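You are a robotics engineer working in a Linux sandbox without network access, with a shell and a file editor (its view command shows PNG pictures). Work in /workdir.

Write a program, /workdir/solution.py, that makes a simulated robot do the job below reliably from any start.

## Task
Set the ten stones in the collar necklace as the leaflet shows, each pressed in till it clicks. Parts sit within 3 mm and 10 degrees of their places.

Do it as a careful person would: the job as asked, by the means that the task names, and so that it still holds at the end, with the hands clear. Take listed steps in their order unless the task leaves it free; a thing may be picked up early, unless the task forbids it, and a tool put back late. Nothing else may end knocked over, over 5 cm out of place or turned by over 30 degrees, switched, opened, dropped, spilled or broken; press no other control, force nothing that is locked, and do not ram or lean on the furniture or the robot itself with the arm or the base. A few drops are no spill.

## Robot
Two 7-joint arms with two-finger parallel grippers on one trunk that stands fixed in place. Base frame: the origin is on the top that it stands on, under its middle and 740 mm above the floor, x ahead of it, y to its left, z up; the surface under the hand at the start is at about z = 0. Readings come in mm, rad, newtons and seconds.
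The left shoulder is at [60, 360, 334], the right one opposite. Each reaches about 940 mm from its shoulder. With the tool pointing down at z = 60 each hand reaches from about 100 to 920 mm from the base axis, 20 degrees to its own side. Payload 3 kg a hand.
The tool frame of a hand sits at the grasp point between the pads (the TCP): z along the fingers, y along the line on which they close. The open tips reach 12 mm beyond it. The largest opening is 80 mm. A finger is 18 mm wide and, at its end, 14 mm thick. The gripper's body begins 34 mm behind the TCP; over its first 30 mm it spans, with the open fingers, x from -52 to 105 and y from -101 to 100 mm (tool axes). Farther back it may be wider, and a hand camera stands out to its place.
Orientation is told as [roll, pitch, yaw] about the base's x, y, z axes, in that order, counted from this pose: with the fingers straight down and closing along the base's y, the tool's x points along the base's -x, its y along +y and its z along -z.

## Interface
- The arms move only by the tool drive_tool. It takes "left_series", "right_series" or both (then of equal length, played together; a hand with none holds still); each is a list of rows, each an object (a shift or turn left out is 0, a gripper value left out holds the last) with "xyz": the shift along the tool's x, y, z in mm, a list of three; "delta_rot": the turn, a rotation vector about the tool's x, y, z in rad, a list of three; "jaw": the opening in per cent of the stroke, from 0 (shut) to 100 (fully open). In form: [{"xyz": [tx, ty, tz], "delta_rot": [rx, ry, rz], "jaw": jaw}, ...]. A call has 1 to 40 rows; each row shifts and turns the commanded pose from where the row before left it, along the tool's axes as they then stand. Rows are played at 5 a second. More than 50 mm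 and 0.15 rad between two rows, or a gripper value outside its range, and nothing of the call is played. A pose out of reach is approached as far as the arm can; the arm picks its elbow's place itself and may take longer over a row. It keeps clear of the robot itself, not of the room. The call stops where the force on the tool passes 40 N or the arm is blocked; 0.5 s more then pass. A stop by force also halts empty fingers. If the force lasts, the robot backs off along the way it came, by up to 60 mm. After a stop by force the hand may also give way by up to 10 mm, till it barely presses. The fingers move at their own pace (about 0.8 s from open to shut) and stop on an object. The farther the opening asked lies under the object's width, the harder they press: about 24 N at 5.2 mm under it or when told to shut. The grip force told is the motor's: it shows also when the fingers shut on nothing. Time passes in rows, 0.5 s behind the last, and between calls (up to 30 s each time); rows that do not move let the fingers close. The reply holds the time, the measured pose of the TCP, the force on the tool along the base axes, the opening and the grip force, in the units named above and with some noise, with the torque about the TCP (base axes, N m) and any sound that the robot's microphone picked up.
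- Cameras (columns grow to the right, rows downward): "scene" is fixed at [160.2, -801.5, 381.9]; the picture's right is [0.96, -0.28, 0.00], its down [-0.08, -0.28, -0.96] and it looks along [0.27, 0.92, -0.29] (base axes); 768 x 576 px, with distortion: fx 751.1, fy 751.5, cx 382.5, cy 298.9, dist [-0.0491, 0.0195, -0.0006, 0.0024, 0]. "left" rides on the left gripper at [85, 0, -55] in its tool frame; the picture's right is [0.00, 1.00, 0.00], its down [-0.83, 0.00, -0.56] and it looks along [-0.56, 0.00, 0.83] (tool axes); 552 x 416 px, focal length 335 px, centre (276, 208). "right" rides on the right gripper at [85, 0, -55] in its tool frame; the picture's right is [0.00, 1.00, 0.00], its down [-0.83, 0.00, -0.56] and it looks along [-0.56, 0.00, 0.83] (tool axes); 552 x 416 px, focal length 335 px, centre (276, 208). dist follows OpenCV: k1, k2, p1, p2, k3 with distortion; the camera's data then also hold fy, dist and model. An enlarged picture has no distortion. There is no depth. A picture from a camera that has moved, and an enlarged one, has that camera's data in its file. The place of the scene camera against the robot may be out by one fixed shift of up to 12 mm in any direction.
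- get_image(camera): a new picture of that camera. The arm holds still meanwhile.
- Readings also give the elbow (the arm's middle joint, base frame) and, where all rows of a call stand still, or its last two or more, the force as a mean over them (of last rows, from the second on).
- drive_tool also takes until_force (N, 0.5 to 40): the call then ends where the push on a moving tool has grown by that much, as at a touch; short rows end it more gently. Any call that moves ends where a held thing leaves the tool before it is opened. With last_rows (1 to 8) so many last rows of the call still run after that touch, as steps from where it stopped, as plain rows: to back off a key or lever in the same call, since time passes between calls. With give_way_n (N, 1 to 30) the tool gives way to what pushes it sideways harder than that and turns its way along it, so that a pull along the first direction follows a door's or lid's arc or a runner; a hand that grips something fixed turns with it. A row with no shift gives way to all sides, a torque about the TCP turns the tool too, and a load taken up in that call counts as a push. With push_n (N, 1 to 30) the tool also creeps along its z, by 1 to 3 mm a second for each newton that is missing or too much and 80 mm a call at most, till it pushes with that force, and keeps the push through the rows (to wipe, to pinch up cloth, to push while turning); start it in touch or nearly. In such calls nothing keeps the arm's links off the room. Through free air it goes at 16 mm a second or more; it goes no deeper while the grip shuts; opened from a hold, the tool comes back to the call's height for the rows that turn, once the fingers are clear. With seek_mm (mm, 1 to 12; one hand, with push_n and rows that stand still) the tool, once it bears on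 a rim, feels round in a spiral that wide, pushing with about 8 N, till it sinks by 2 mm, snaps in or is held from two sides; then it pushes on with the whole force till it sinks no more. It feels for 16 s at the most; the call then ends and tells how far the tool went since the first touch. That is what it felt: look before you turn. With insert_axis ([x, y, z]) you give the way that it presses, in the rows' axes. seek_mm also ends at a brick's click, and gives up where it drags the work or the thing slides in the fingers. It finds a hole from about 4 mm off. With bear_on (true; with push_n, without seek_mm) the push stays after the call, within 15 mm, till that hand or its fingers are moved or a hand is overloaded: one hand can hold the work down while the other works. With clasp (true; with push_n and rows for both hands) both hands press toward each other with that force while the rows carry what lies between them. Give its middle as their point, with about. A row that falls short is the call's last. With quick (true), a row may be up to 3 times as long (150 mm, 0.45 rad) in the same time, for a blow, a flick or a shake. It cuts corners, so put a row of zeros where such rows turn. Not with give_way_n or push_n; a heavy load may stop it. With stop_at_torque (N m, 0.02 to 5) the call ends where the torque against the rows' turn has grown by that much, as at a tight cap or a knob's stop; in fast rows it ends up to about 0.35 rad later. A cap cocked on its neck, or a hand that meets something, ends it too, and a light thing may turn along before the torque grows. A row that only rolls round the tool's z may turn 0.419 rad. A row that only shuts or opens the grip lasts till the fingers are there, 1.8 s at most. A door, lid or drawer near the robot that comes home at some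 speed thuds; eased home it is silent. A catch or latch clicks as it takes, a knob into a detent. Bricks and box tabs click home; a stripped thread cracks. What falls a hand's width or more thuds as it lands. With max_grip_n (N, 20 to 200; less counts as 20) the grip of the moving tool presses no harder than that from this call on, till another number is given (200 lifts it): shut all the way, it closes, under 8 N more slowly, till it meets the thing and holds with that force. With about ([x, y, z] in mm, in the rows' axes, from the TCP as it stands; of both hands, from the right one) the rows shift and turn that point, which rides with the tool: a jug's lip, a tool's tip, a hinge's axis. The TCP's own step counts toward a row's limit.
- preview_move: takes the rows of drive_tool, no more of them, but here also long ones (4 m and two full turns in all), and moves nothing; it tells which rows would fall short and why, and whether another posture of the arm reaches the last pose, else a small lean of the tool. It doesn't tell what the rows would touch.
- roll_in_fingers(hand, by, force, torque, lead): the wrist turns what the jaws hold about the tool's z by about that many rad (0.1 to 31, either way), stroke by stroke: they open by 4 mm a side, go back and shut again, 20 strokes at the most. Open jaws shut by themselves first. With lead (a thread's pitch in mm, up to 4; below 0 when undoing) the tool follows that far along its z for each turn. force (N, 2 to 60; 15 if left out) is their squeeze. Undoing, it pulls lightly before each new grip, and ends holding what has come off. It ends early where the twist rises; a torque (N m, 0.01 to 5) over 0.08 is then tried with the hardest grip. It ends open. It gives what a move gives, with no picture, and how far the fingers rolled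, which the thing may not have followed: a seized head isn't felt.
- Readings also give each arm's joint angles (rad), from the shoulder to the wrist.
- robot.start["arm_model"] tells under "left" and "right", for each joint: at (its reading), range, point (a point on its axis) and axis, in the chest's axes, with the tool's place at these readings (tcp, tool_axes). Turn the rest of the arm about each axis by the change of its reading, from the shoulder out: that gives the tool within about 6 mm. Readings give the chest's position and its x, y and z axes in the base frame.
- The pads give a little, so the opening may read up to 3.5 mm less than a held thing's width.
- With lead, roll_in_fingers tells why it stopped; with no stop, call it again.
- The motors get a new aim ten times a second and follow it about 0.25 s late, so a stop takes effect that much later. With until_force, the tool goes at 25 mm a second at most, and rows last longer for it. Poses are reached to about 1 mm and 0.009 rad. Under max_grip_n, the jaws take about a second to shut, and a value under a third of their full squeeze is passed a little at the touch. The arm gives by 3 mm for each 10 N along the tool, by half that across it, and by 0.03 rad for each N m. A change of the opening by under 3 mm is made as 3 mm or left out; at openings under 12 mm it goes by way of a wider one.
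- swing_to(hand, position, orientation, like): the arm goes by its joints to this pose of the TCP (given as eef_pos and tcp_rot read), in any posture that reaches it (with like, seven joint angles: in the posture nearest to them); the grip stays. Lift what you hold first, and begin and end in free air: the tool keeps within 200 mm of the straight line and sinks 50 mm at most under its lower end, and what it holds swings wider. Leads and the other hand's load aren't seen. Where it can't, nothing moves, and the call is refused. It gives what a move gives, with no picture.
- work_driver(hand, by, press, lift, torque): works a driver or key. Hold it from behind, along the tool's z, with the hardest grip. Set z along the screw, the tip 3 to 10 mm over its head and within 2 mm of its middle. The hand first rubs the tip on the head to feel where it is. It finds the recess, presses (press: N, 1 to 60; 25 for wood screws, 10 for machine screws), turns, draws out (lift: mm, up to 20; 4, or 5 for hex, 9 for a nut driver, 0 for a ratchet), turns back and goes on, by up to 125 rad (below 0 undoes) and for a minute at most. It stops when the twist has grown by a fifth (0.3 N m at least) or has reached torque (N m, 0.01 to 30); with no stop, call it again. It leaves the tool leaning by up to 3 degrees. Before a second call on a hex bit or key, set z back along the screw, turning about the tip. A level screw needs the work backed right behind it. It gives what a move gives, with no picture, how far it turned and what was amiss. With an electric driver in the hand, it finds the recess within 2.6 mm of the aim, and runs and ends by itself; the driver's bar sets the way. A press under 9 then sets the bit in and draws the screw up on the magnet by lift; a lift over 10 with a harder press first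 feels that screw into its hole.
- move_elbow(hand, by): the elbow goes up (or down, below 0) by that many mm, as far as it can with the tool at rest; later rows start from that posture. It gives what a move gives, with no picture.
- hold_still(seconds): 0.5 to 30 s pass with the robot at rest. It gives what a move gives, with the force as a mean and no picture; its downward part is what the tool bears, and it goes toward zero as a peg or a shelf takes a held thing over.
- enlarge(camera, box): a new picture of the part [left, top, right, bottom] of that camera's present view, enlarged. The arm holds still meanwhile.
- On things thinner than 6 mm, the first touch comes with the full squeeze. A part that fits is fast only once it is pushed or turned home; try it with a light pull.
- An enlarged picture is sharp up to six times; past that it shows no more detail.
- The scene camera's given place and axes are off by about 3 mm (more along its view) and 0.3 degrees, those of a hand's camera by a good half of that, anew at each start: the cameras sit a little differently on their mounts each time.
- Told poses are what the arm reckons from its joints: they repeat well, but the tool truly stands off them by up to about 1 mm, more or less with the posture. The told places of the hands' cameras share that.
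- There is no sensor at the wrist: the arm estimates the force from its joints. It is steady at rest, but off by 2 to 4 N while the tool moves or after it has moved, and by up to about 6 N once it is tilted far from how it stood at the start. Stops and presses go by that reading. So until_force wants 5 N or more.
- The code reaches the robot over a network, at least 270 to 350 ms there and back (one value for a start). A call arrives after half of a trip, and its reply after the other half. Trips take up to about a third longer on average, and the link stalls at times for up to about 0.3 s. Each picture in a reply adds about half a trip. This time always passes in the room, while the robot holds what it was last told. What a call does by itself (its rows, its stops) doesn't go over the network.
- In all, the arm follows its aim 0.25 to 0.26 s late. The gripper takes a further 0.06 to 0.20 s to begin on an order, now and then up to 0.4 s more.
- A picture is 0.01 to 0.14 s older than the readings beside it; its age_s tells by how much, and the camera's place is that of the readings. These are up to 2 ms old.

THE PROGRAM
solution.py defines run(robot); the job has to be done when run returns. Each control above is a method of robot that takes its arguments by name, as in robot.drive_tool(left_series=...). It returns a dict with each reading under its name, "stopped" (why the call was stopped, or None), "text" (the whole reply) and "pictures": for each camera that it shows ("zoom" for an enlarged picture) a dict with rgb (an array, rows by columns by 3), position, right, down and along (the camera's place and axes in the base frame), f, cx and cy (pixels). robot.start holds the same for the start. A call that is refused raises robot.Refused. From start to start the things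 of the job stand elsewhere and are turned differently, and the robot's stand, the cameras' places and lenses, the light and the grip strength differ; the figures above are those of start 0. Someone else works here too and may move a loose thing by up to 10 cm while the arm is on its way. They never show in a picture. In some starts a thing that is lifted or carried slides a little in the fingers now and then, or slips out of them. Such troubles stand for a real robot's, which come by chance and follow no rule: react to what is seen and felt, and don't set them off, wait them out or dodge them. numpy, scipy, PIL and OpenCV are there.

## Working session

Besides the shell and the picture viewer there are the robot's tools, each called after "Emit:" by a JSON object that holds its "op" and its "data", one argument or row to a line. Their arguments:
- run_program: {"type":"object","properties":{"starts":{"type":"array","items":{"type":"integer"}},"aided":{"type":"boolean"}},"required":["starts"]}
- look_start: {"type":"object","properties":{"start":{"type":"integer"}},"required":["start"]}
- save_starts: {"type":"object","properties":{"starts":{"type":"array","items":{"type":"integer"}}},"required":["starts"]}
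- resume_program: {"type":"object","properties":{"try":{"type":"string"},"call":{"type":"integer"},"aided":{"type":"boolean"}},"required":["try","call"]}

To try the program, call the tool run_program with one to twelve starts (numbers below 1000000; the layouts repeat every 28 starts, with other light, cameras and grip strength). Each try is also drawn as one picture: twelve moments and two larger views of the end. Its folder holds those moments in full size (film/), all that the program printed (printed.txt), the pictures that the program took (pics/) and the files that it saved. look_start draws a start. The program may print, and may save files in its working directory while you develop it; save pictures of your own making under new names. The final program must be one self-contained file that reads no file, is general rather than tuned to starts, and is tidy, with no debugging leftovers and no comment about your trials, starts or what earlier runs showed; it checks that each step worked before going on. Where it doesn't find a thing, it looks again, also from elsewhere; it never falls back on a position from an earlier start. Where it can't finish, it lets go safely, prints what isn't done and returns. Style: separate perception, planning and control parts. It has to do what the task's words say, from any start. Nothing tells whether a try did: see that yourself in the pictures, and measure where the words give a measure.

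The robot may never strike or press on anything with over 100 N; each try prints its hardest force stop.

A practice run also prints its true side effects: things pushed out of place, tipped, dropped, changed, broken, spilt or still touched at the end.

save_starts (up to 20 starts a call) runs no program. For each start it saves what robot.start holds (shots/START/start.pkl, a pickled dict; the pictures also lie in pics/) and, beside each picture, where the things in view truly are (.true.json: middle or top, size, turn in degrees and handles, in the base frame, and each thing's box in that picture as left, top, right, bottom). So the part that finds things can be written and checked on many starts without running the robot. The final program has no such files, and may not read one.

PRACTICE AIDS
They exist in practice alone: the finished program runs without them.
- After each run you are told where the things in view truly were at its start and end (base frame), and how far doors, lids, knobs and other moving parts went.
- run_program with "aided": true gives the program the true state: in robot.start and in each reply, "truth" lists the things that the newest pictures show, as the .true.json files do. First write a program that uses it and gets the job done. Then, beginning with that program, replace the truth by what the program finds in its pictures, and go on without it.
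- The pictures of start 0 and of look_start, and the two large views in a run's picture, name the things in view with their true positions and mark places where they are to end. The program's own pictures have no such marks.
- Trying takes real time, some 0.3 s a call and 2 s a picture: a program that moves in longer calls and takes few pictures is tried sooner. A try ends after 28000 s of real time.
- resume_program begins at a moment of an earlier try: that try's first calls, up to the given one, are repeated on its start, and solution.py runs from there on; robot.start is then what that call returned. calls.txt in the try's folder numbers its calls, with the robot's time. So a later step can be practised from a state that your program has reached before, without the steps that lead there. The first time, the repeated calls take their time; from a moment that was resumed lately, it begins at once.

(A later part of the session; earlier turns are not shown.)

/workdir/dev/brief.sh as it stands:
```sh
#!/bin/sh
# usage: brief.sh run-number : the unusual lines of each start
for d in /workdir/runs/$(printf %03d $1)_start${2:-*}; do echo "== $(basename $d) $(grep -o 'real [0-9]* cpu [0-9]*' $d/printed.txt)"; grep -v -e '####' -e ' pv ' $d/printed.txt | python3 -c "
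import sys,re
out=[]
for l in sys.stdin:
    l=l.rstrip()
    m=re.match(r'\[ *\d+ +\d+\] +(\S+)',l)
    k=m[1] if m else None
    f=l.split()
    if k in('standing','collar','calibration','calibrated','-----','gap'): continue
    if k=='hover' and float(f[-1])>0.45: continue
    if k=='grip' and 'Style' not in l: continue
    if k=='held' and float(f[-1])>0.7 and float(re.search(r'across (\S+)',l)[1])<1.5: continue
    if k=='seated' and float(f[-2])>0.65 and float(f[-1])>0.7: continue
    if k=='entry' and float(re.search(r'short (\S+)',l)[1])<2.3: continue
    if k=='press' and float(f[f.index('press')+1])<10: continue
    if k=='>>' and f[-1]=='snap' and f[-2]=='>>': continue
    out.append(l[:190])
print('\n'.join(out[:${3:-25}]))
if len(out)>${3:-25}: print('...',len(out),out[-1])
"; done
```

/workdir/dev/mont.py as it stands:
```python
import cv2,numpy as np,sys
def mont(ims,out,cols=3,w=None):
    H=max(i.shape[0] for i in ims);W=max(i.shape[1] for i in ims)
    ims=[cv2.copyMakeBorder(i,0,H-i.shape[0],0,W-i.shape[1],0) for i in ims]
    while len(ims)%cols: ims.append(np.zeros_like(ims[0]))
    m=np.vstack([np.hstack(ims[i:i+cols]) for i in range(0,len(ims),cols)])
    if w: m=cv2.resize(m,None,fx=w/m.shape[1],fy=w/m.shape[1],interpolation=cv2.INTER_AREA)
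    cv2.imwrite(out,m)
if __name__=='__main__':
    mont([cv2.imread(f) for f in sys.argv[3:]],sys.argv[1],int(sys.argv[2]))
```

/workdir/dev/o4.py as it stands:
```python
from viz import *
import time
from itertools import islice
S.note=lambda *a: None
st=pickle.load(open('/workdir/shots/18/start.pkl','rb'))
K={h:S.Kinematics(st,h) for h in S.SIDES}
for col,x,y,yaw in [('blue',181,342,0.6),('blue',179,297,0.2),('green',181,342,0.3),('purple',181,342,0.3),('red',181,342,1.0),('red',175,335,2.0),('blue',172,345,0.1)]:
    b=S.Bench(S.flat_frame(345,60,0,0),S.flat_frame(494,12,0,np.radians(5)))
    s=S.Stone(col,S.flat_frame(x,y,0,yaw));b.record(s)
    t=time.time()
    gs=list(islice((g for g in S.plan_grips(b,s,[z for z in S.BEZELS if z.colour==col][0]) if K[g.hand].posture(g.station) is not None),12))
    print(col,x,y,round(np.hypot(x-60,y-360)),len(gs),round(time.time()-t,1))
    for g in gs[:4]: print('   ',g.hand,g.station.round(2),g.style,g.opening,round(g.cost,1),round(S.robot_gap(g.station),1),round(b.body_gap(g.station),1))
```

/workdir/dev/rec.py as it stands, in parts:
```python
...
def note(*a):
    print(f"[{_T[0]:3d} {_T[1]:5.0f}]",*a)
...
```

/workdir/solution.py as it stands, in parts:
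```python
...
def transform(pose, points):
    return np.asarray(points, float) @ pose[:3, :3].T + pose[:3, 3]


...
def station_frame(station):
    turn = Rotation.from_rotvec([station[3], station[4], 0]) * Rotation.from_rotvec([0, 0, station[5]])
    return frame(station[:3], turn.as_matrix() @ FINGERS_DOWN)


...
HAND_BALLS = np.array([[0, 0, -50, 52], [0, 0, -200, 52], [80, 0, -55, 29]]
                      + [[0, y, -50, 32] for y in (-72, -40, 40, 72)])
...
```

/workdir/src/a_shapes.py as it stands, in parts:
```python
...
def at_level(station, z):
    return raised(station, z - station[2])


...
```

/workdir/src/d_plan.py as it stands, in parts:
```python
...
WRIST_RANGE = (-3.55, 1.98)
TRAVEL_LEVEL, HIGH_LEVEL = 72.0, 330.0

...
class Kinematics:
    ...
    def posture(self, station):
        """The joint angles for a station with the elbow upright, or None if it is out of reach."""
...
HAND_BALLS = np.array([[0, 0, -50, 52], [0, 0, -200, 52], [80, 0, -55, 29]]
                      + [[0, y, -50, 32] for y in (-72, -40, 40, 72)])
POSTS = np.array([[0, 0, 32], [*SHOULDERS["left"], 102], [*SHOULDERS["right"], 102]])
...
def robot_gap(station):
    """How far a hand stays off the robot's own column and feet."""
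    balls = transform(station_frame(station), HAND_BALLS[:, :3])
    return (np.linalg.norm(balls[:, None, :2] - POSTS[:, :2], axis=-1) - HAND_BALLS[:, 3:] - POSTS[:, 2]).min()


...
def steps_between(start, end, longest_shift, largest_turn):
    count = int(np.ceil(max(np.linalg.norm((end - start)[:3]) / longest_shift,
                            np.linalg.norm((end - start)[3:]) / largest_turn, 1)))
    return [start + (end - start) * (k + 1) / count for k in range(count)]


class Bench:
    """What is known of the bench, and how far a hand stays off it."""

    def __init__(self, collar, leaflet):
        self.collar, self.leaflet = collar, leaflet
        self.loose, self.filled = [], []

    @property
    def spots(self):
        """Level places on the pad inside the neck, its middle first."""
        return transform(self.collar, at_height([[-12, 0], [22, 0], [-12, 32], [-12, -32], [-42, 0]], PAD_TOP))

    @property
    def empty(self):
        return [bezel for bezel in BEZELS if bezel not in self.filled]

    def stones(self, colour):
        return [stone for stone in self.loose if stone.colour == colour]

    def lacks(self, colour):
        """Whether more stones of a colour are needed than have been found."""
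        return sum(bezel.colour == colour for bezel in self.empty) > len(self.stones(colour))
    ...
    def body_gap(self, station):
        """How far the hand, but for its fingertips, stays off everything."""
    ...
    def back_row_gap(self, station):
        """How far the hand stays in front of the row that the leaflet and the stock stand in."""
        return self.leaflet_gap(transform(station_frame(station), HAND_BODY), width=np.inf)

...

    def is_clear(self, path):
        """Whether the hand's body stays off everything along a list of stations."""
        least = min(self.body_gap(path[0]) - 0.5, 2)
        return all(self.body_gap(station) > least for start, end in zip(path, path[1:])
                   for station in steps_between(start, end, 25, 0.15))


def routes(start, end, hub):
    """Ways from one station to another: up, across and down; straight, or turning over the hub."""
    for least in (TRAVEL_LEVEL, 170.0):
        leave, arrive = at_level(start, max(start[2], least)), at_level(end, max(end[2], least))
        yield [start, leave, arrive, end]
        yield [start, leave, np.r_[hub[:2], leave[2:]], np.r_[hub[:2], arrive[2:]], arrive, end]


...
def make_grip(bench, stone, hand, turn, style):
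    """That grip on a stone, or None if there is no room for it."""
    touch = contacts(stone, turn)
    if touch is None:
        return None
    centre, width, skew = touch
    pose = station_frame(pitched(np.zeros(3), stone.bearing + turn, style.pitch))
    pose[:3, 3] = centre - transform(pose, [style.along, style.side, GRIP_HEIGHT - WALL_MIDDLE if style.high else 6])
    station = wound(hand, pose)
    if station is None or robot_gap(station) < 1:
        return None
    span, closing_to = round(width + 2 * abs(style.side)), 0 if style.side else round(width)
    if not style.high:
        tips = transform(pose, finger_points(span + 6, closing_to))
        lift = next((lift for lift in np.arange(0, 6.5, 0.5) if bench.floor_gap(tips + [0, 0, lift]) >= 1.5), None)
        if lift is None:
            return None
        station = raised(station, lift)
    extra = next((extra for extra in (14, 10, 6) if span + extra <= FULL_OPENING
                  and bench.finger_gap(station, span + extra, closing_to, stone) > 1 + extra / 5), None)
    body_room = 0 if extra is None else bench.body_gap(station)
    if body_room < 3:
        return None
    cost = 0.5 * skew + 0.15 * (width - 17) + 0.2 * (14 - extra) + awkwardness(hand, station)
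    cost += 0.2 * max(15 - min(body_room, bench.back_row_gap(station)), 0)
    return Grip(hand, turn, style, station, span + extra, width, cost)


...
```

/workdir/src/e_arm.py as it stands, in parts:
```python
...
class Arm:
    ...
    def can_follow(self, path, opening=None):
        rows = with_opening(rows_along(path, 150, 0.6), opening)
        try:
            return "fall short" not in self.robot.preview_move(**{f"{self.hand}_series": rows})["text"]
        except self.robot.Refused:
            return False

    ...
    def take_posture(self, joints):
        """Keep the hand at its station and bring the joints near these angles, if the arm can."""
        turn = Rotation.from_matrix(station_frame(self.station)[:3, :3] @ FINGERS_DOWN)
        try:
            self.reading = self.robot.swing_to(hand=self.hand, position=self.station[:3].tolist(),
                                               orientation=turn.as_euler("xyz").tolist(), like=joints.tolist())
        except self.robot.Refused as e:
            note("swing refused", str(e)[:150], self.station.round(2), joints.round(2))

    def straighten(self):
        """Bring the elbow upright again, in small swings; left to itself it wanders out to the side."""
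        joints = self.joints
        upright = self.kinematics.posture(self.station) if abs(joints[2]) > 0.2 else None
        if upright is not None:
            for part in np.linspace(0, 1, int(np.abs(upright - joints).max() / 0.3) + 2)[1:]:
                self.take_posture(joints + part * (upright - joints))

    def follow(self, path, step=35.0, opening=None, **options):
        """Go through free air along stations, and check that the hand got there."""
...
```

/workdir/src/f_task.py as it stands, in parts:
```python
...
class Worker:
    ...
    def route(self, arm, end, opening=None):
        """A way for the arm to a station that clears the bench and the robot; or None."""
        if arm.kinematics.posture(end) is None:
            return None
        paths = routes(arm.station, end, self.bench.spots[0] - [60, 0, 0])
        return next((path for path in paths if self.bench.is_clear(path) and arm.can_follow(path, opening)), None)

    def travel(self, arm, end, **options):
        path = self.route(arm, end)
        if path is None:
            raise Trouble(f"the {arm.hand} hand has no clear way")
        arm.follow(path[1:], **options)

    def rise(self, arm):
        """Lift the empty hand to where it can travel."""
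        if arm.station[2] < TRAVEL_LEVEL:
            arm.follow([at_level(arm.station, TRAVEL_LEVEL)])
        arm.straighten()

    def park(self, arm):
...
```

Emit:
{"op": "run_program", "data": {
  "starts": [18,14,9,5,1,15]
}}

```text
start 18: the program ran to its end; ended at 560 s after 428 calls; force stops 1, the hardest at 48 N; side effects: none; picture: runs/016_start18/film.png
truly, at the start (base frame, mm): oval stone middle [202.0, -275.0, 8.0], turned 73.0 degrees; pear stone middle [353.0, 269.0, 8.0], turned -14.0 degrees; square stone middle [178.0, 205.0, 8.0], turned 38.0 degrees; round stone middle [281.0, -111.0, 8.0], turned 93.0 degrees; round stone middle [322.0, 331.0, 8.0], turned 0.0 degrees; round stone middle [67.0, -53.0, 8.0], turned 56.0 degrees; square stone middle [414.0, -123.0, 8.0], turned -38.0 degrees; round stone middle [181.0, 342.0, 8.0], turned 128.0 degrees; round stone middle [458.0, -70.0, 8.0], turned -112.0 degrees; round stone middle [292.0, 254.0, 8.0], turned -132.0 degrees; leaflet middle [610.0, 31.0, 133.0], turned -88.0 degrees; sealed paste carton middle [640.0, 460.0, 45.0], turned -86.0 degrees
truly, at the end (base frame, mm): oval stone middle [257.0, 60.0, 31.0], turned 89.0 degrees; pear stone middle [211.0, 60.0, 31.0], turned -90.0 degrees; square stone middle [265.0, 97.0, 31.0], turned 0.0 degrees; round stone middle [287.0, 126.0, 31.0], turned 61.0 degrees; round stone middle [318.0, 144.0, 31.0], turned -60.0 degrees; round stone middle [227.0, 24.0, 31.0], turned -30.0 degrees; square stone middle [265.0, 23.0, 31.0], turned 0.0 degrees; round stone middle [287.0, -6.0, 31.0], turned 60.0 degrees; round stone middle [318.0, -24.0, 31.0], turned -90.0 degrees; round stone middle [227.0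, 96.0, 31.0], turned 149.0 degrees; sealed paste carton middle [640.0, 460.0, 45.0], turned -86.0 degrees
#####################################################################################################################################################################################################################################################################################################################################################################################################################################################################################################################################################################################################################################################################################################################################################################################################################################################################################################################################################################################################################################################################################################################################################################################################################################################################################################################################################################################################################################################################################################################################################################################################################################################################################################################################################################################################################################################################################################################################################################################################################################################################################################################################################################################################################################################################################################################################################################################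############################################################################################################################################################################################## real 345 cpu 19

start 14: the program ran to its end; ended at 511 s after 413 calls; force stops 0; side effects: none; picture: runs/016_start14/film.png
truly, at the start (base frame, mm): oval stone middle [291.0, -114.0, 8.0], turned -6.0 degrees; pear stone middle [120.0, 44.0, 8.0], turned -54.0 degrees; square stone middle [358.0, 378.0, 8.0], turned -9.0 degrees; round stone middle [264.0, -171.0, 8.0], turned 51.0 degrees; round stone middle [330.0, 231.0, 8.0], turned 170.0 degrees; round stone middle [301.0, -224.0, 8.0], turned -153.0 degrees; square stone middle [204.0, -118.0, 8.0], turned 129.0 degrees; round stone middle [179.0, 297.0, 8.0], turned -43.0 degrees; round stone middle [368.0, -190.0, 8.0], turned 92.0 degrees; round stone middle [221.0, 230.0, 8.0], turned -46.0 degrees; leaflet middle [589.0, 6.0, 133.0], turned -95.0 degrees; sealed paste carton middle [640.0, 460.0, 45.0], turned -86.0 degrees
truly, at the end (base frame, mm): oval stone middle [257.0, 60.0, 31.0], turned -90.0 degrees; pear stone middle [211.0, 60.0, 31.0], turned -90.0 degrees; square stone middle [265.0, 23.0, 31.0], turned -90.0 degrees; round stone middle [287.0, -6.0, 31.0], turned 119.0 degrees; round stone middle [318.0, 144.0, 31.0], turned 180.0 degrees; round stone middle [227.0, 24.0, 31.0], turned -90.0 degrees; square stone middle [265.0, 97.0, 31.0], turned -180.0 degrees; round stone middle [287.0, 126.0, 31.0], turned -60.0 degrees; round stone middle [318.0, -24.0, 31.0], turned 60.0 degrees; round stone middle [227.0, 96.0, 31.0], turned -120.0 degrees; sealed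 paste carton middle [640.0, 460.0, 45.0], turned -86.0 degrees
################################################################################################################################################################################################################################################################################################################################################################################################################################################################################################################################################################################################################################################################################################################################################################################################################################################################################################################################################################################################################################################################################################################################################################################################################################################################################################################################################################################################################################################################################################################################################################################################################################################################################################################################################################################################################################################################################################################################################################################################################################################################################################################################################################################################################################################################################################################################################################################################################################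################################################################################################################################################### real 320 cpu 13

start 9: the program ran to its end; ended at 548 s after 481 calls; force stops 0; side effects: none; picture: runs/016_start9/film.png
truly, at the start (base frame, mm): oval stone middle [100.0, -197.0, 8.0], turned 122.0 degrees; pear stone middle [332.0, 132.0, 8.0], turned -14.0 degrees; square stone middle [412.0, 294.0, 8.0], turned -162.0 degrees; round stone middle [371.0, -244.0, 8.0], turned 179.0 degrees; round stone middle [516.0, 220.0, 8.0], turned -73.0 degrees; round stone middle [184.0, -173.0, 8.0], turned -124.0 degrees; square stone middle [305.0, -227.0, 8.0], turned -113.0 degrees; round stone middle [312.0, 173.0, 8.0], turned -96.0 degrees; round stone middle [377.0, -291.0, 8.0], turned 126.0 degrees; round stone middle [455.0, 209.0, 8.0], turned -25.0 degrees; sealed paste carton middle [690.0, 360.0, 45.0], turned -86.0 degrees; leaflet middle [636.0, -82.0, 133.0], turned -95.0 degrees; end loop middle [425.0, -656.0, 16.0], turned -90.0 degrees
truly, at the end (base frame, mm): oval stone middle [307.0, -40.0, 31.0], turned 90.0 degrees; pear stone middle [261.0, -40.0, 31.0], turned -90.0 degrees; square stone middle [315.0, -77.0, 31.0], turned 180.0 degrees; round stone middle [337.0, -106.0, 31.0], turned 150.0 degrees; round stone middle [368.0, 44.0, 31.0], turned -89.0 degrees; round stone middle [277.0, -4.0, 31.0], turned -59.0 degrees; square stone middle [315.0, -3.0, 31.0], turned 0.0 degrees; round stone middle [337.0, 26.0, 31.0], turned -30.0 degrees; round stone middle [368.0, -124.0, 31.0], turned 149.0 degrees; round stone middle [277.0, -76.0, 31.0], turned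 0.0 degrees; sealed paste carton middle [690.0, 360.0, 45.0], turned -86.0 degrees
############################################################################################################################################################################################################################################################################################################################################################################################################################################################################################################################################################################################################################################################################################################################################################################################################################################################################################################################################################################################################################################################################################################################################################################################################################################################################################################################################################################################################################################################################################################################################################################################################################################################################################################################################################################################################################################################################################################################################################################################################################################################################################################################################################################################################################################################################################################################################################################################################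####################################################################################################################################################################### real 336 cpu 14

start 5: the program ran to its end; ended at 571 s after 444 calls; force stops 0; side effects: none; picture: runs/016_start5/film.png
truly, at the start (base frame, mm): oval stone middle [374.0, -157.0, 8.0], turned -69.0 degrees; pear stone middle [464.0, -38.0, 8.0], turned 54.0 degrees; square stone middle [353.0, 173.0, 8.0], turned -10.0 degrees; round stone middle [127.0, -232.0, 8.0], turned -164.0 degrees; round stone middle [374.0, 224.0, 8.0], turned -36.0 degrees; round stone middle [234.0, -151.0, 8.0], turned 105.0 degrees; square stone middle [129.0, -44.0, 8.0], turned 68.0 degrees; round stone middle [237.0, 291.0, 8.0], turned -70.0 degrees; round stone middle [285.0, -178.0, 8.0], turned -143.0 degrees; round stone middle [336.0, 307.0, 8.0], turned -144.0 degrees; sealed paste carton middle [640.0, 410.0, 45.0], turned -86.0 degrees; leaflet middle [604.0, -8.0, 133.0], turned -89.0 degrees
truly, at the end (base frame, mm): oval stone middle [257.0, 10.0, 31.0], turned -90.0 degrees; pear stone middle [211.0, 10.0, 31.0], turned -90.0 degrees; square stone middle [265.0, 47.0, 31.0], turned 90.0 degrees; round stone middle [287.0, -56.0, 31.0], turned -61.0 degrees; round stone middle [318.0, 94.0, 31.0], turned -29.0 degrees; round stone middle [227.0, 46.0, 31.0], turned 180.0 degrees; square stone middle [265.0, -27.0, 31.0], turned 90.0 degrees; round stone middle [287.0, 76.0, 31.0], turned -180.0 degrees; round stone middle [318.0, -74.0, 31.0], turned 180.0 degrees; round stone middle [227.0, -26.0, 31.0], turned 150.0 degrees; sealed paste carton middle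 [640.0, 410.0, 45.0], turned -86.0 degrees
####################################################################################################################################################################################################################################################################################################################################################################################################################################################################################################################################################################################################################################################################################################################################################################################################################################################################################################################################################################################################################################################################################################################################################################################################################################################################################################################################################################################################################################################################################################################################################################################################################################################################################################################################################################################################################################################################################################################################################################################################################################################################################################################################################################################################################################################################################################################################################################################################################################################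############################################################################################################################### real 367 cpu 47

start 1: the program ran to its end; ended at 543 s after 432 calls; force stops 0; side effects: none; picture: runs/016_start1/film.png
truly, at the start (base frame, mm): oval stone middle [357.0, -139.0, 8.0], turned -62.0 degrees; pear stone middle [367.0, 230.0, 8.0], turned -81.0 degrees; square stone middle [160.0, 37.0, 8.0], turned 39.0 degrees; round stone middle [322.0, -208.0, 8.0], turned -167.0 degrees; round stone middle [424.0, 237.0, 8.0], turned 83.0 degrees; round stone middle [202.0, 2.0, 8.0], turned 162.0 degrees; square stone middle [267.0, -352.0, 8.0], turned -177.0 degrees; round stone middle [164.0, 267.0, 8.0], turned 173.0 degrees; round stone middle [256.0, -151.0, 8.0], turned 66.0 degrees; round stone middle [390.0, 142.0, 8.0], turned 169.0 degrees; leaflet middle [611.0, 10.0, 133.0], turned -90.0 degrees; sealed paste carton middle [690.0, 410.0, 45.0], turned -86.0 degrees; flat bead middle [300.0, -570.0, 5.0], turned 90.0 degrees
truly, at the end (base frame, mm): oval stone middle [307.0, 10.0, 31.0], turned -90.0 degrees; pear stone middle [261.0, 10.0, 31.0], turned -90.0 degrees; square stone middle [315.0, 47.0, 31.0], turned 0.0 degrees; round stone middle [337.0, -56.0, 31.0], turned 150.0 degrees; round stone middle [368.0, 94.0, 31.0], turned 90.0 degrees; round stone middle [277.0, 46.0, 31.0], turned 89.0 degrees; square stone middle [315.0, -27.0, 31.0], turned -180.0 degrees; round stone middle [337.0, 76.0, 31.0], turned 60.0 degrees; round stone middle [368.0, -74.0, 31.0], turned 120.0 degrees; round stone middle [277.0, -26.0, 31.0], turned -120.0 degrees; sealed paste carton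 middle [690.0, 410.0, 45.0], turned -86.0 degrees
#############################################################################################################################################################################################################################################################################################################################################################################################################################################################################################################################################################################################################################################################################################################################################################################################################################################################################################################################################################################################################################################################################################################################################################################################################################################################################################################################################################################################################################################################################################################################################################################################################################################################################################################################################################################################################################################################################################################################################################################################################################################################################################################################################################################################################################################################################################################################################################################################################################################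###################################################################################################################################### real 331 cpu 14

start 15: the program ran to its end; ended at 660 s after 500 calls; force stops 0; side effects: none; picture: runs/016_start15/film.png
truly, at the start (base frame, mm): oval stone middle [109.0, 35.0, 8.0], turned -31.0 degrees; pear stone middle [254.0, 266.0, 8.0], turned 81.0 degrees; square stone middle [289.0, 218.0, 8.0], turned -55.0 degrees; round stone middle [310.0, -80.0, 8.0], turned -91.0 degrees; round stone middle [131.0, -44.0, 8.0], turned -18.0 degrees; round stone middle [289.0, -169.0, 8.0], turned -60.0 degrees; square stone middle [335.0, -193.0, 8.0], turned -55.0 degrees; round stone middle [189.0, 299.0, 8.0], turned -40.0 degrees; round stone middle [143.0, -159.0, 8.0], turned 121.0 degrees; round stone middle [107.0, 80.0, 8.0], turned 3.0 degrees; leaflet middle [606.0, -18.0, 133.0], turned -90.0 degrees; sealed paste carton middle [640.0, 460.0, 45.0], turned -86.0 degrees
truly, at the end (base frame, mm): oval stone middle [257.0, 60.0, 31.0], turned 90.0 degrees; pear stone middle [211.0, 60.0, 31.0], turned -90.0 degrees; square stone middle [265.0, 97.0, 31.0], turned -90.0 degrees; round stone middle [287.0, -6.0, 31.0], turned -179.0 degrees; round stone middle [318.0, 144.0, 31.0], turned -30.0 degrees; round stone middle [227.0, 24.0, 31.0], turned -30.0 degrees; square stone middle [265.0, 23.0, 31.0], turned 1.0 degrees; round stone middle [287.0, 126.0, 31.0], turned -60.0 degrees; round stone middle [318.0, -24.0, 31.0], turned -150.0 degrees; round stone middle [227.0, 96.0, 31.0], turned -60.0 degrees; sealed paste carton middle [640.0, 460.0, 45.0], turned -86.0 degrees
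################################################################################################################################################################################################################################################################################################################################################################################################################################################################################################################################################################################################################################################################################################################################################################################################################################################################################################################################################################################################################################################################################################################################################################################################################################################################################################################################################################################################################################################################################################################################################################################################################################################################################################################################################################################################################################################################################################################################################################################################################################################################################################################################################################################################################################################################################################################################################################################################################################################################################################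################################################################################### real 404 cpu 19
```

```bash
cd /workdir && dev/brief.sh 16
```

```text
== 016_start1 real 331 cpu 14
middle purple stone: the stone is no longer where it was
[104   148] held purple [ 0.08  1.28 -1.87] across 2.26 [-1.  -0.2 -0.2] 0.9
[285   431] grip right [166.52 264.4   16.53   0.31   0.25   2.25] 16.4 30 4.9 4 Style(pitch=-0.4, along=0, side=0, high=False)
[295   453] put down [382.85   6.72  36.19   0.37  -0.15   1.18] tilt 0.0
All ten stones are set.
== 016_start14 real 320 cpu 13
[135   185] held pink [ 1.65 -0.35  0.02] across 1.66 [-0.1 -0.9  0.2] 0.92
[137   189] held pink [-0.39  1.56  0.05] across 1.61 [ 0.2 -0.2 -0.1] 0.89
[168   238] entry [227.21  22.87  39.95   0.01   0.01  -0.26] short 2.45 [0.39 0.13] [0.1, 3.7, 8.2]
[185   264] held green [ 2.56  1.19 -0.62] across 1.58 [-0.2 -0.   0.4] 0.85
[270   389] grip right [180.47 297.02  16.53   0.18   0.36   2.67] 16.4 30 6.74 4 Style(pitch=-0.4, along=0, side=0, high=False)
[280   410] put down [332.96  58.9   36.34   0.37  -0.15   1.18] tilt 0.01
All ten stones are set.
== 016_start15 real 404 cpu 19
[ 92   133] held purple [ 1.81 -0.51  0.86] across 1.92 [ 0.7 -0.5  1.3] 0.98
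[ 94   137] held purple [-0.42 -0.13 -2.16] across 2.02 [-1.1  3.6  0.4] 0.95
[116   177] held red [ 0.78 -1.46  0.26] across 1.61 [ 0.1  0.  -0.3] 0.99
[167   254]    >> stopped in row 6 (right hand): the held thing left the tool; the commanded pose is now the measured one
right pink stone: the right hand stopped in row 6 (right hand): the held thing left the tool; the commanded pose is now the measured one
[178   273] fallen pink 3 [237.5  26.9  34.9] tilt 0.0 [0.69 0.7  0.6  0.69 0.69 0.69 0.63 0.69 0.71 0.7  0.69 0.69 0.7  0.31 0.65 0.29]
[182   288] grip left [237.46  26.91  40.9    0.     0.    -1.32] 16.4 30 -0.06 4 Style(pitch=0.0, along=0, side=0, high=False)
[184   293] still lies [0.  0.4 0.2] 0.96
[192   307] put down [333.13  59.52  33.54   0.     0.    -0.79] tilt 0.0
left yellow stone: the stone is no longer where it was
[333   533] grip right [191.   299.53  16.53   0.17   0.36   2.71] 16.4 30 5.11 4 Style(pitch=-0.4, along=0, side=0, high=False)
[343   555] put down [332.6   57.07  36.52   0.37  -0.15   1.18] tilt 0.01
All ten stones are set.
== 016_start18 real 345 cpu 19
middle red stone: the stone is no longer where it was
[212   320] held green [ 1.98  0.04 -1.43] across 1.62 [-1.3  0.4  0.5] 0.93
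[293   442] grip right [194.64 356.77  16.62   0.33   0.44   2.5 ] 16.4 70 10.03 4 Style(pitch=-0.55, along=0, side=20, high=False)
[294   447]    >> stopped in row 18 (right hand): the arm was blocked (arm near the robot's body); the commanded pose is now the measured one
right blue stone: the right hand stopped in row 18 (right hand): the arm was blocked (arm near the robot's body); the commanded pose is now the measured one
[295   451] swing refused it found no way there; nothing moved [198.   345.5   72.2    0.31   0.42   2.4 ] [ 1.12  0.87  0.23  1.6   0.51  0.65 -1.55]
[295   451] swing refused it found no way there; nothing moved [198.   345.5   72.2    0.31   0.42   2.4 ] [ 1.31  0.82  0.    1.59  0.8   0.7  -1.71]
[295   451] grip right [186.16 323.27  16.62  -0.08   0.54   3.29] 17.0 71 10.26 4 Style(pitch=-0.55, along=0, side=-20, high=False)
[305   472] put down [334.37  55.95  36.63   0.55  -0.     1.57] tilt 0.01
[311   482]    >> stopped (right hand): the force on the tool passed its limit at 48 N (the readings are from after the stop); the commanded pose is now the measured one
right blue stone: the stone needs another grip
All ten stones are set.
== 016_start5 real 367 cpu 47
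[ 81   129] grip right [467.44 -39.81  15.38  -0.05  -0.19  -0.23] 18.8 33 4.43 4 Style(pitch=-0.2, along=0, side=0, high=False)
[ 91   146] put down [336.53   8.26  35.86  -0.    -0.19  -0.  ] tilt 0.01
[179   283] held pink [ 0.81  1.65 -0.1 ] across 1.57 [-0.2 -0.2 -0. ] 0.85
[301   460] held blue [-0.06  1.57  0.14] across 1.57 [ 0.5 -0.1  0.4] 0.86
[317   484] grip left [ 128.42 -229.72   16.53   -0.35    0.2    -2.1 ] 16.4 30 3.88 4 Style(pitch=-0.4, along=0, side=0, high=False)
[327   506] put down [331.96  13.98  36.74  -0.36  -0.15  -1.18] tilt 0.01
All ten stones are set.
== 016_start9 real 336 cpu 14
[117   151] grip left [ 100.49 -196.39   15.38   -0.19    0.07   -1.93] 23.1 37 3.46 4 Style(pitch=-0.2, along=0, side=0, high=False)
[127   180] put down [381.75 -39.04  35.74  -0.14  -0.14  -0.79] tilt 0.0
right blue stone: the stone is no longer where it was
All ten stones are set.
```

```bash
cd /workdir && grep -v '####' runs/016_start18/printed.txt | awk '/----- right blue/{f=1} f' | cut -c1-200 | head -32; grep -n '' runs/016_start18/calls.txt | tail -75 | head -50 | cut -c1-220
```

```text
[292   438] ----- right blue stone
[293   442] grip right [194.64 356.77  16.62   0.33   0.44   2.5 ] 16.4 70 10.03 4 Style(pitch=-0.55, along=0, side=20, high=False)
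[294   447]    >> stopped in row 18 (right hand): the arm was blocked (arm near the robot's body); the commanded pose is now the measured one 
right blue stone: the right hand stopped in row 18 (right hand): the arm was blocked (arm near the robot's body); the commanded pose is now the measured one
[295   451] swing refused it found no way there; nothing moved [198.   345.5   72.2    0.31   0.42   2.4 ] [ 1.12  0.87  0.23  1.6   0.51  0.65 -1.55]
[295   451] swing refused it found no way there; nothing moved [198.   345.5   72.2    0.31   0.42   2.4 ] [ 1.31  0.82  0.    1.59  0.8   0.7  -1.71]
[295   451] grip right [186.16 323.27  16.62  -0.08   0.54   3.29] 17.0 71 10.26 4 Style(pitch=-0.55, along=0, side=-20, high=False)
[297   455] standing blue [181.4 340.7  -0.5] 9.5 1.0 0.09 0.93
[301   462] gap 15.6 width 17.0 force 23.0
[302   462] held blue [-0.67 -0.79 -0.45] across 0.76 [ 0.2 -1.  -1.7] 0.97
[305   472] put down [334.37  55.95  36.63   0.55  -0.     1.57] tilt 0.01
[311   482]    >> stopped (right hand): the force on the tool passed its limit at 48 N (the readings are from after the stop); the commanded pose is now the measured one 
[316   493] grip left [333.74  58.74  38.8    0.     0.    -0.81] 16.4 30 0.07 4 
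[318   498] standing blue [324.3  55.1  20.1] 1.2 1.0 0.04 0.88
right blue stone: the stone needs another grip
[322   503] grip left [324.31  55.08  38.8    0.     0.    -1.03] 17.0 31 0.07 4 
[324   505] standing blue [324.2  55.3  20.2] 1.7 1.0 0.06 0.88
[328   512] gap 15.6 width 17.0 force 22.8
[329   512] held blue [0.2  0.   0.56] across 0.53 [ 0.1 -0.  -0.3] 0.91
[331   515] held blue [-1.01  0.33  0.38] across 0.42 [ 0.1 -0.3 -0.1] 0.94
[333   518] held blue [-0.5   0.16  0.01] across 0.34 [ 0.  0. -0.] 0.96
[334   518] hover collar [-0.37 -0.45 -0.19] 0.81
[337   523] entry [288.65  -8.18  41.39   0.     0.    -0.51] short 1.61 [-0.55  0.08] [-1.6, 1.5, 5.4]
[338   525] press 5.5 1.21 [-0.45 -0.02] [-3.9, 5.1, 16.9] 
[339   526]    >>  snap
[339   526] press 8.0 0.01 [-0.45  0.48] [-4.5, 10.2, 23.3] snap
[343   532] seated right blue stone [-0.5  -0.34  0.39] [-0.1 -0.4  0.1] 0.97 0.96
[347   543] seated middle purple stone [-0.39  0.16  1.13] [-0.4  0.4 -0.1] 0.91 0.95
[348   543] seated middle red stone [0.08 0.24 0.29] [ 0.  -0.2 -1.3] 0.77 0.97
[349   543] seated left pink stone [-0.22  0.14  0.92] [ 0.1 -0.2 -1.1] 0.79 0.98
[350   543] seated right pink stone [-0.34  0.36  0.99] [-0.1 -0.   0.3] 0.92 0.98
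[351   543] seated left green stone [0.28 0.3  0.04] [ 0.1 -0.3  0.1] 0.75 0.98
352:352 455.5 s enlarge
353:353 456.1 s get_image
354:354 456.7 s preview_move
355:355 457.8 s drive_tool
356:356 459.8 s drive_tool
357:357 462.1 s drive_tool
358:358 462.5 s enlarge
359:359 464.6 s drive_tool
360:360 465.0 s preview_move
361:361 469.7 s drive_tool
362:362 472.2 s drive_tool
363:363 473.5 s drive_tool
364:364 475.4 s drive_tool
365:365 476.9 s drive_tool
366:366 478.5 s drive_tool
367:367 479.9 s swing_to
368:368 482.0 s swing_to
369:369 484.0 s swing_to
370:370 485.1 s swing_to
371:371 485.6 s preview_move
372:372 490.6 s drive_tool
373:373 492.0 s swing_to
374:374 493.4 s swing_to
375:375 493.8 s preview_move
376:376 497.6 s drive_tool
377:377 498.0 s enlarge
378:378 498.6 s get_image
379:379 500.3 s drive_tool
380:380 501.7 s swing_to
381:381 503.0 s swing_to
382:382 503.4 s preview_move
383:383 505.1 s drive_tool
384:384 505.4 s enlarge
385:385 506.1 s get_image
386:386 506.7 s preview_move
387:387 507.7 s drive_tool
388:388 509.8 s drive_tool
389:389 511.8 s drive_tool
390:390 512.2 s enlarge
391:391 512.8 s preview_move
392:392 514.8 s drive_tool
393:393 515.2 s enlarge
394:394 515.8 s preview_move
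395:395 517.7 s drive_tool
396:396 518.0 s enlarge
397:397 518.6 s enlarge
398:398 519.9 s drive_tool
399:399 520.9 s drive_tool
400:400 522.8 s drive_tool
401:401 524.7 s drive_tool
```

```bash
cd /workdir/dev && python3 -c "
from solution import *
" 2>/dev/null; python3 - <<'EOF'
from viz import *
for s in ([198,345.5,72.2,.31,.42,2.4],[194.64,356.77,72,.33,.44,2.5],[186.16,323.27,16.62,-0.08,0.54,3.29]):
    s=np.array(s);b=S.transform(S.station_frame(s),S.HAND_BALLS[:,:3])
    print((np.linalg.norm(b[:,:2]-[60,360],axis=1)-S.HAND_BALLS[:,3]-102).round(1))
EOF
grep -v '####' ../runs/016_start15/printed.txt | awk '/----- right pink/{f=1} f' | cut -c1-200 | head -24; ls ../runs/016_start15/pics | head -3
```

```text
[ 6.8 76.4 93.7 73.3 50.6 10.2  4. ]
[ 2.7 74.  90.  68.4 46.   7.1  2. ]
[ 1.4 75.9 92.2 12.3 12.1 39.6 59. ]
[154   234] ----- right pink stone
[157   238] grip right [ 289.92 -169.73   18.8     0.      0.      0.79] 16.4 30 0.88 4 
[159   241] standing pink [ 289.7 -169.7    0.1] 30.5 1.0 0.04 0.97
[163   248] gap 15.4 width 16.4 force 24.3
[164   248] held pink [ 0.81 -0.58  0.03] across 0.99 [ 0.1 -0.1  0.1] 0.9
[166   252] held pink [0.09 0.34 0.57] across 0.64 [ 0.3 -0.2 -0.4] 0.9
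[167   254]    >> stopped in row 6 (right hand): the held thing left the tool; the commanded pose is now the measured one 
right pink stone: the right hand stopped in row 6 (right hand): the held thing left the tool; the commanded pose is now the measured one
[178   273] fallen pink 3 [237.5  26.9  34.9] tilt 0.0 [0.69 0.7  0.6  0.69 0.69 0.69 0.63 0.69 0.71 0.7  0.69 0.69 0.7  0.31 0.65 0.29]
[182   288] grip left [237.46  26.91  40.9    0.     0.    -1.32] 16.4 30 -0.06 4 Style(pitch=0.0, along=0, side=0, high=False)
[184   293] still lies [0.  0.4 0.2] 0.96
[188   299] gap 15.7 width 16.4 force 24.2
[189   299] held pink [0.57 0.37 0.31] across 0.66 [0.2 0.1 0.3] 0.96
[192   307] put down [333.13  59.52  33.54   0.     0.    -0.79] tilt 0.0
[198   315] grip left [333.89  59.59  38.8    0.     0.    -1.04] 17.0 31 0.06 4 
[200   317] standing pink [334.2  59.8  20.3] 0.9 1.0 0.05 0.9
[204   323] gap 15.7 width 17.0 force 23.8
[205   323] held pink [0.72 0.77 0.26] across 1.01 [-0.1 -0.3 -0.1] 0.9
[207   326] held pink [ 0.03 -0.27 -0.27] across 0.25 [-0.2  0.   0.5] 0.91
[209   328] held pink [ 0.02 -0.36  0.16] across 0.39 [ 0.1  0.1 -0.7] 0.94
[210   328] hover collar [-0.02  0.02 -0.11] 0.64
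[213   333] entry [227.95  23.98  41.64   0.     0.01  -0.52] short 1.36 [ 0.25 -0.28] [-0.3, 0.6, 3.3]
[214   335]    >>  snap
[214   335] press 5.5 0.36 [ 0.15 -0.08] [-3.6, 1.8, 15.1] snap
000_left.json
000_left.png
000_right.json
```

```bash
cd /workdir && python3 - <<'EOF'
p='src/d_plan.py'; s=open(p).read()
s=s.replace("[[0, y, -50, 32] for y in (-72, -40, 40, 72)]","[[0, y, -50, 34] for y in (-72, -40, 40, 72)]")
s=s.replace("TRAVEL_LEVEL, HIGH_LEVEL = 72.0, 330.0","TRAVEL_LEVEL, SWING_LEVEL, HIGH_LEVEL = 72.0, 130.0, 330.0")
old=s[s.index('    def is_clear('):s.index('def routes(')]
s=s.replace(old,'''    def clear_routes(self, start, end):
        """Ways that keep the hand's body off everything; last those that are tighter than their ends."""
        first, last, tight = self.body_gap(start), self.body_gap(end), []
        for path in routes(start, end, self.spots[0] - [60, 0, 0]):
            gap = min(self.body_gap(station) for before, after in zip(path, path[1:])
                      for station in steps_between(before, after, 25, 0.15))
            if gap > min(first - 0.5, last - 0.5, 8) and last > 2:
                yield path
            elif gap > min(first - 0.5, 2):
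                tight.append(path)
        yield from tight


''')
s=s.replace("    cost += 0.2 * max(15 - min(body_room, bench.back_row_gap(station)), 0)\n","    cost += 0.2 * max(15 - min(body_room, bench.back_row_gap(station)), 0) + 0.4 * max(6 - robot_gap(station), 0)\n")
open(p,'w').write(s)
p='src/f_task.py'; s=open(p).read()
s=s.replace('''        paths = routes(arm.station, end, self.bench.spots[0] - [60, 0, 0])
        return next((path for path in paths if self.bench.is_clear(path) and arm.can_follow(path, opening)), None)
''','''        return next((path for path in self.bench.clear_routes(arm.station, end) if arm.can_follow(path, opening)), None)
''')
s=s.replace('''        """Lift the empty hand to where it can travel."""
        if arm.station[2] < TRAVEL_LEVEL:
            arm.follow([at_level(arm.station, TRAVEL_LEVEL)])
        arm.straighten()
''','''        """Lift the empty hand to where it can travel, or to where its elbow can swing back if it has to."""
        level = SWING_LEVEL if arm.is_crooked else TRAVEL_LEVEL
        if arm.station[2] < level:
            arm.follow([at_level(arm.station, level)])
        if arm.station[2] >= SWING_LEVEL:
            arm.straighten()
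''')
open(p,'w').write(s)
p='src/e_arm.py'; s=open(p).read()
s=s.replace('''    @property
    def heard_click''','''    @property
    def is_crooked(self):
        """Whether the elbow has wandered out to the side, as it does when left to itself."""
        return abs(self.joints[2]) > 0.25

    @property
    def heard_click''')
s=s.replace('''        """Bring the elbow upright again, in small swings; left to itself it wanders out to the side."""
        joints = self.joints
        upright = self.kinematics.posture(self.station) if abs(joints[2]) > 0.2 else None
''','''        """Bring the elbow upright again, in small swings."""
        joints = self.joints
        upright = self.kinematics.posture(self.station) if self.is_crooked else None
''')
s=s.replace('''like=joints.tolist())
''','''like=joints.tolist())
            note("swing", joints.round(2), (self.joints - joints).round(2))
''')
open(p,'w').write(s)
EOF
sed -i "s/'-----','gap')/'-----','gap','swing') and 'refused' not in l/" dev/brief.sh
sh dev/build.sh; cd dev; python3 o4.py | head -8
```

```text
blue 181 342 122 12 2.2
    right [192.48 358.68  16.62   0.24   0.5    2.69] Style(pitch=-0.55, along=0, side=20, high=False) 71 11.5 2.6 4.6
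    right [185.65 322.3   16.62  -0.04   0.55   3.22] Style(pitch=-0.55, along=0, side=-20, high=False) 71 11.8 1.9 3.9
    right [190.59 324.17  16.62  -0.18   0.52   3.48] Style(pitch=-0.55, along=0, side=-20, high=False) 70 12.0 1.5 3.5
    right [194.56 357.04  16.62   0.3    0.46   2.56] Style(pitch=-0.55, along=0, side=20, high=False) 71 12.2 3.4 4.6
blue 179 297 135 12 0.4
    right [184.02 293.67  16.47   0.22   0.33   2.56] Style(pitch=-0.4, along=-4, side=0, high=False) 30 6.5 6.0 8.0
    right [184.71 295.09  16.47   0.13   0.38   2.82] Style(pitch=-0.4, along=-4, side=0, high=False) 31 6.8 5.9 7.9
```

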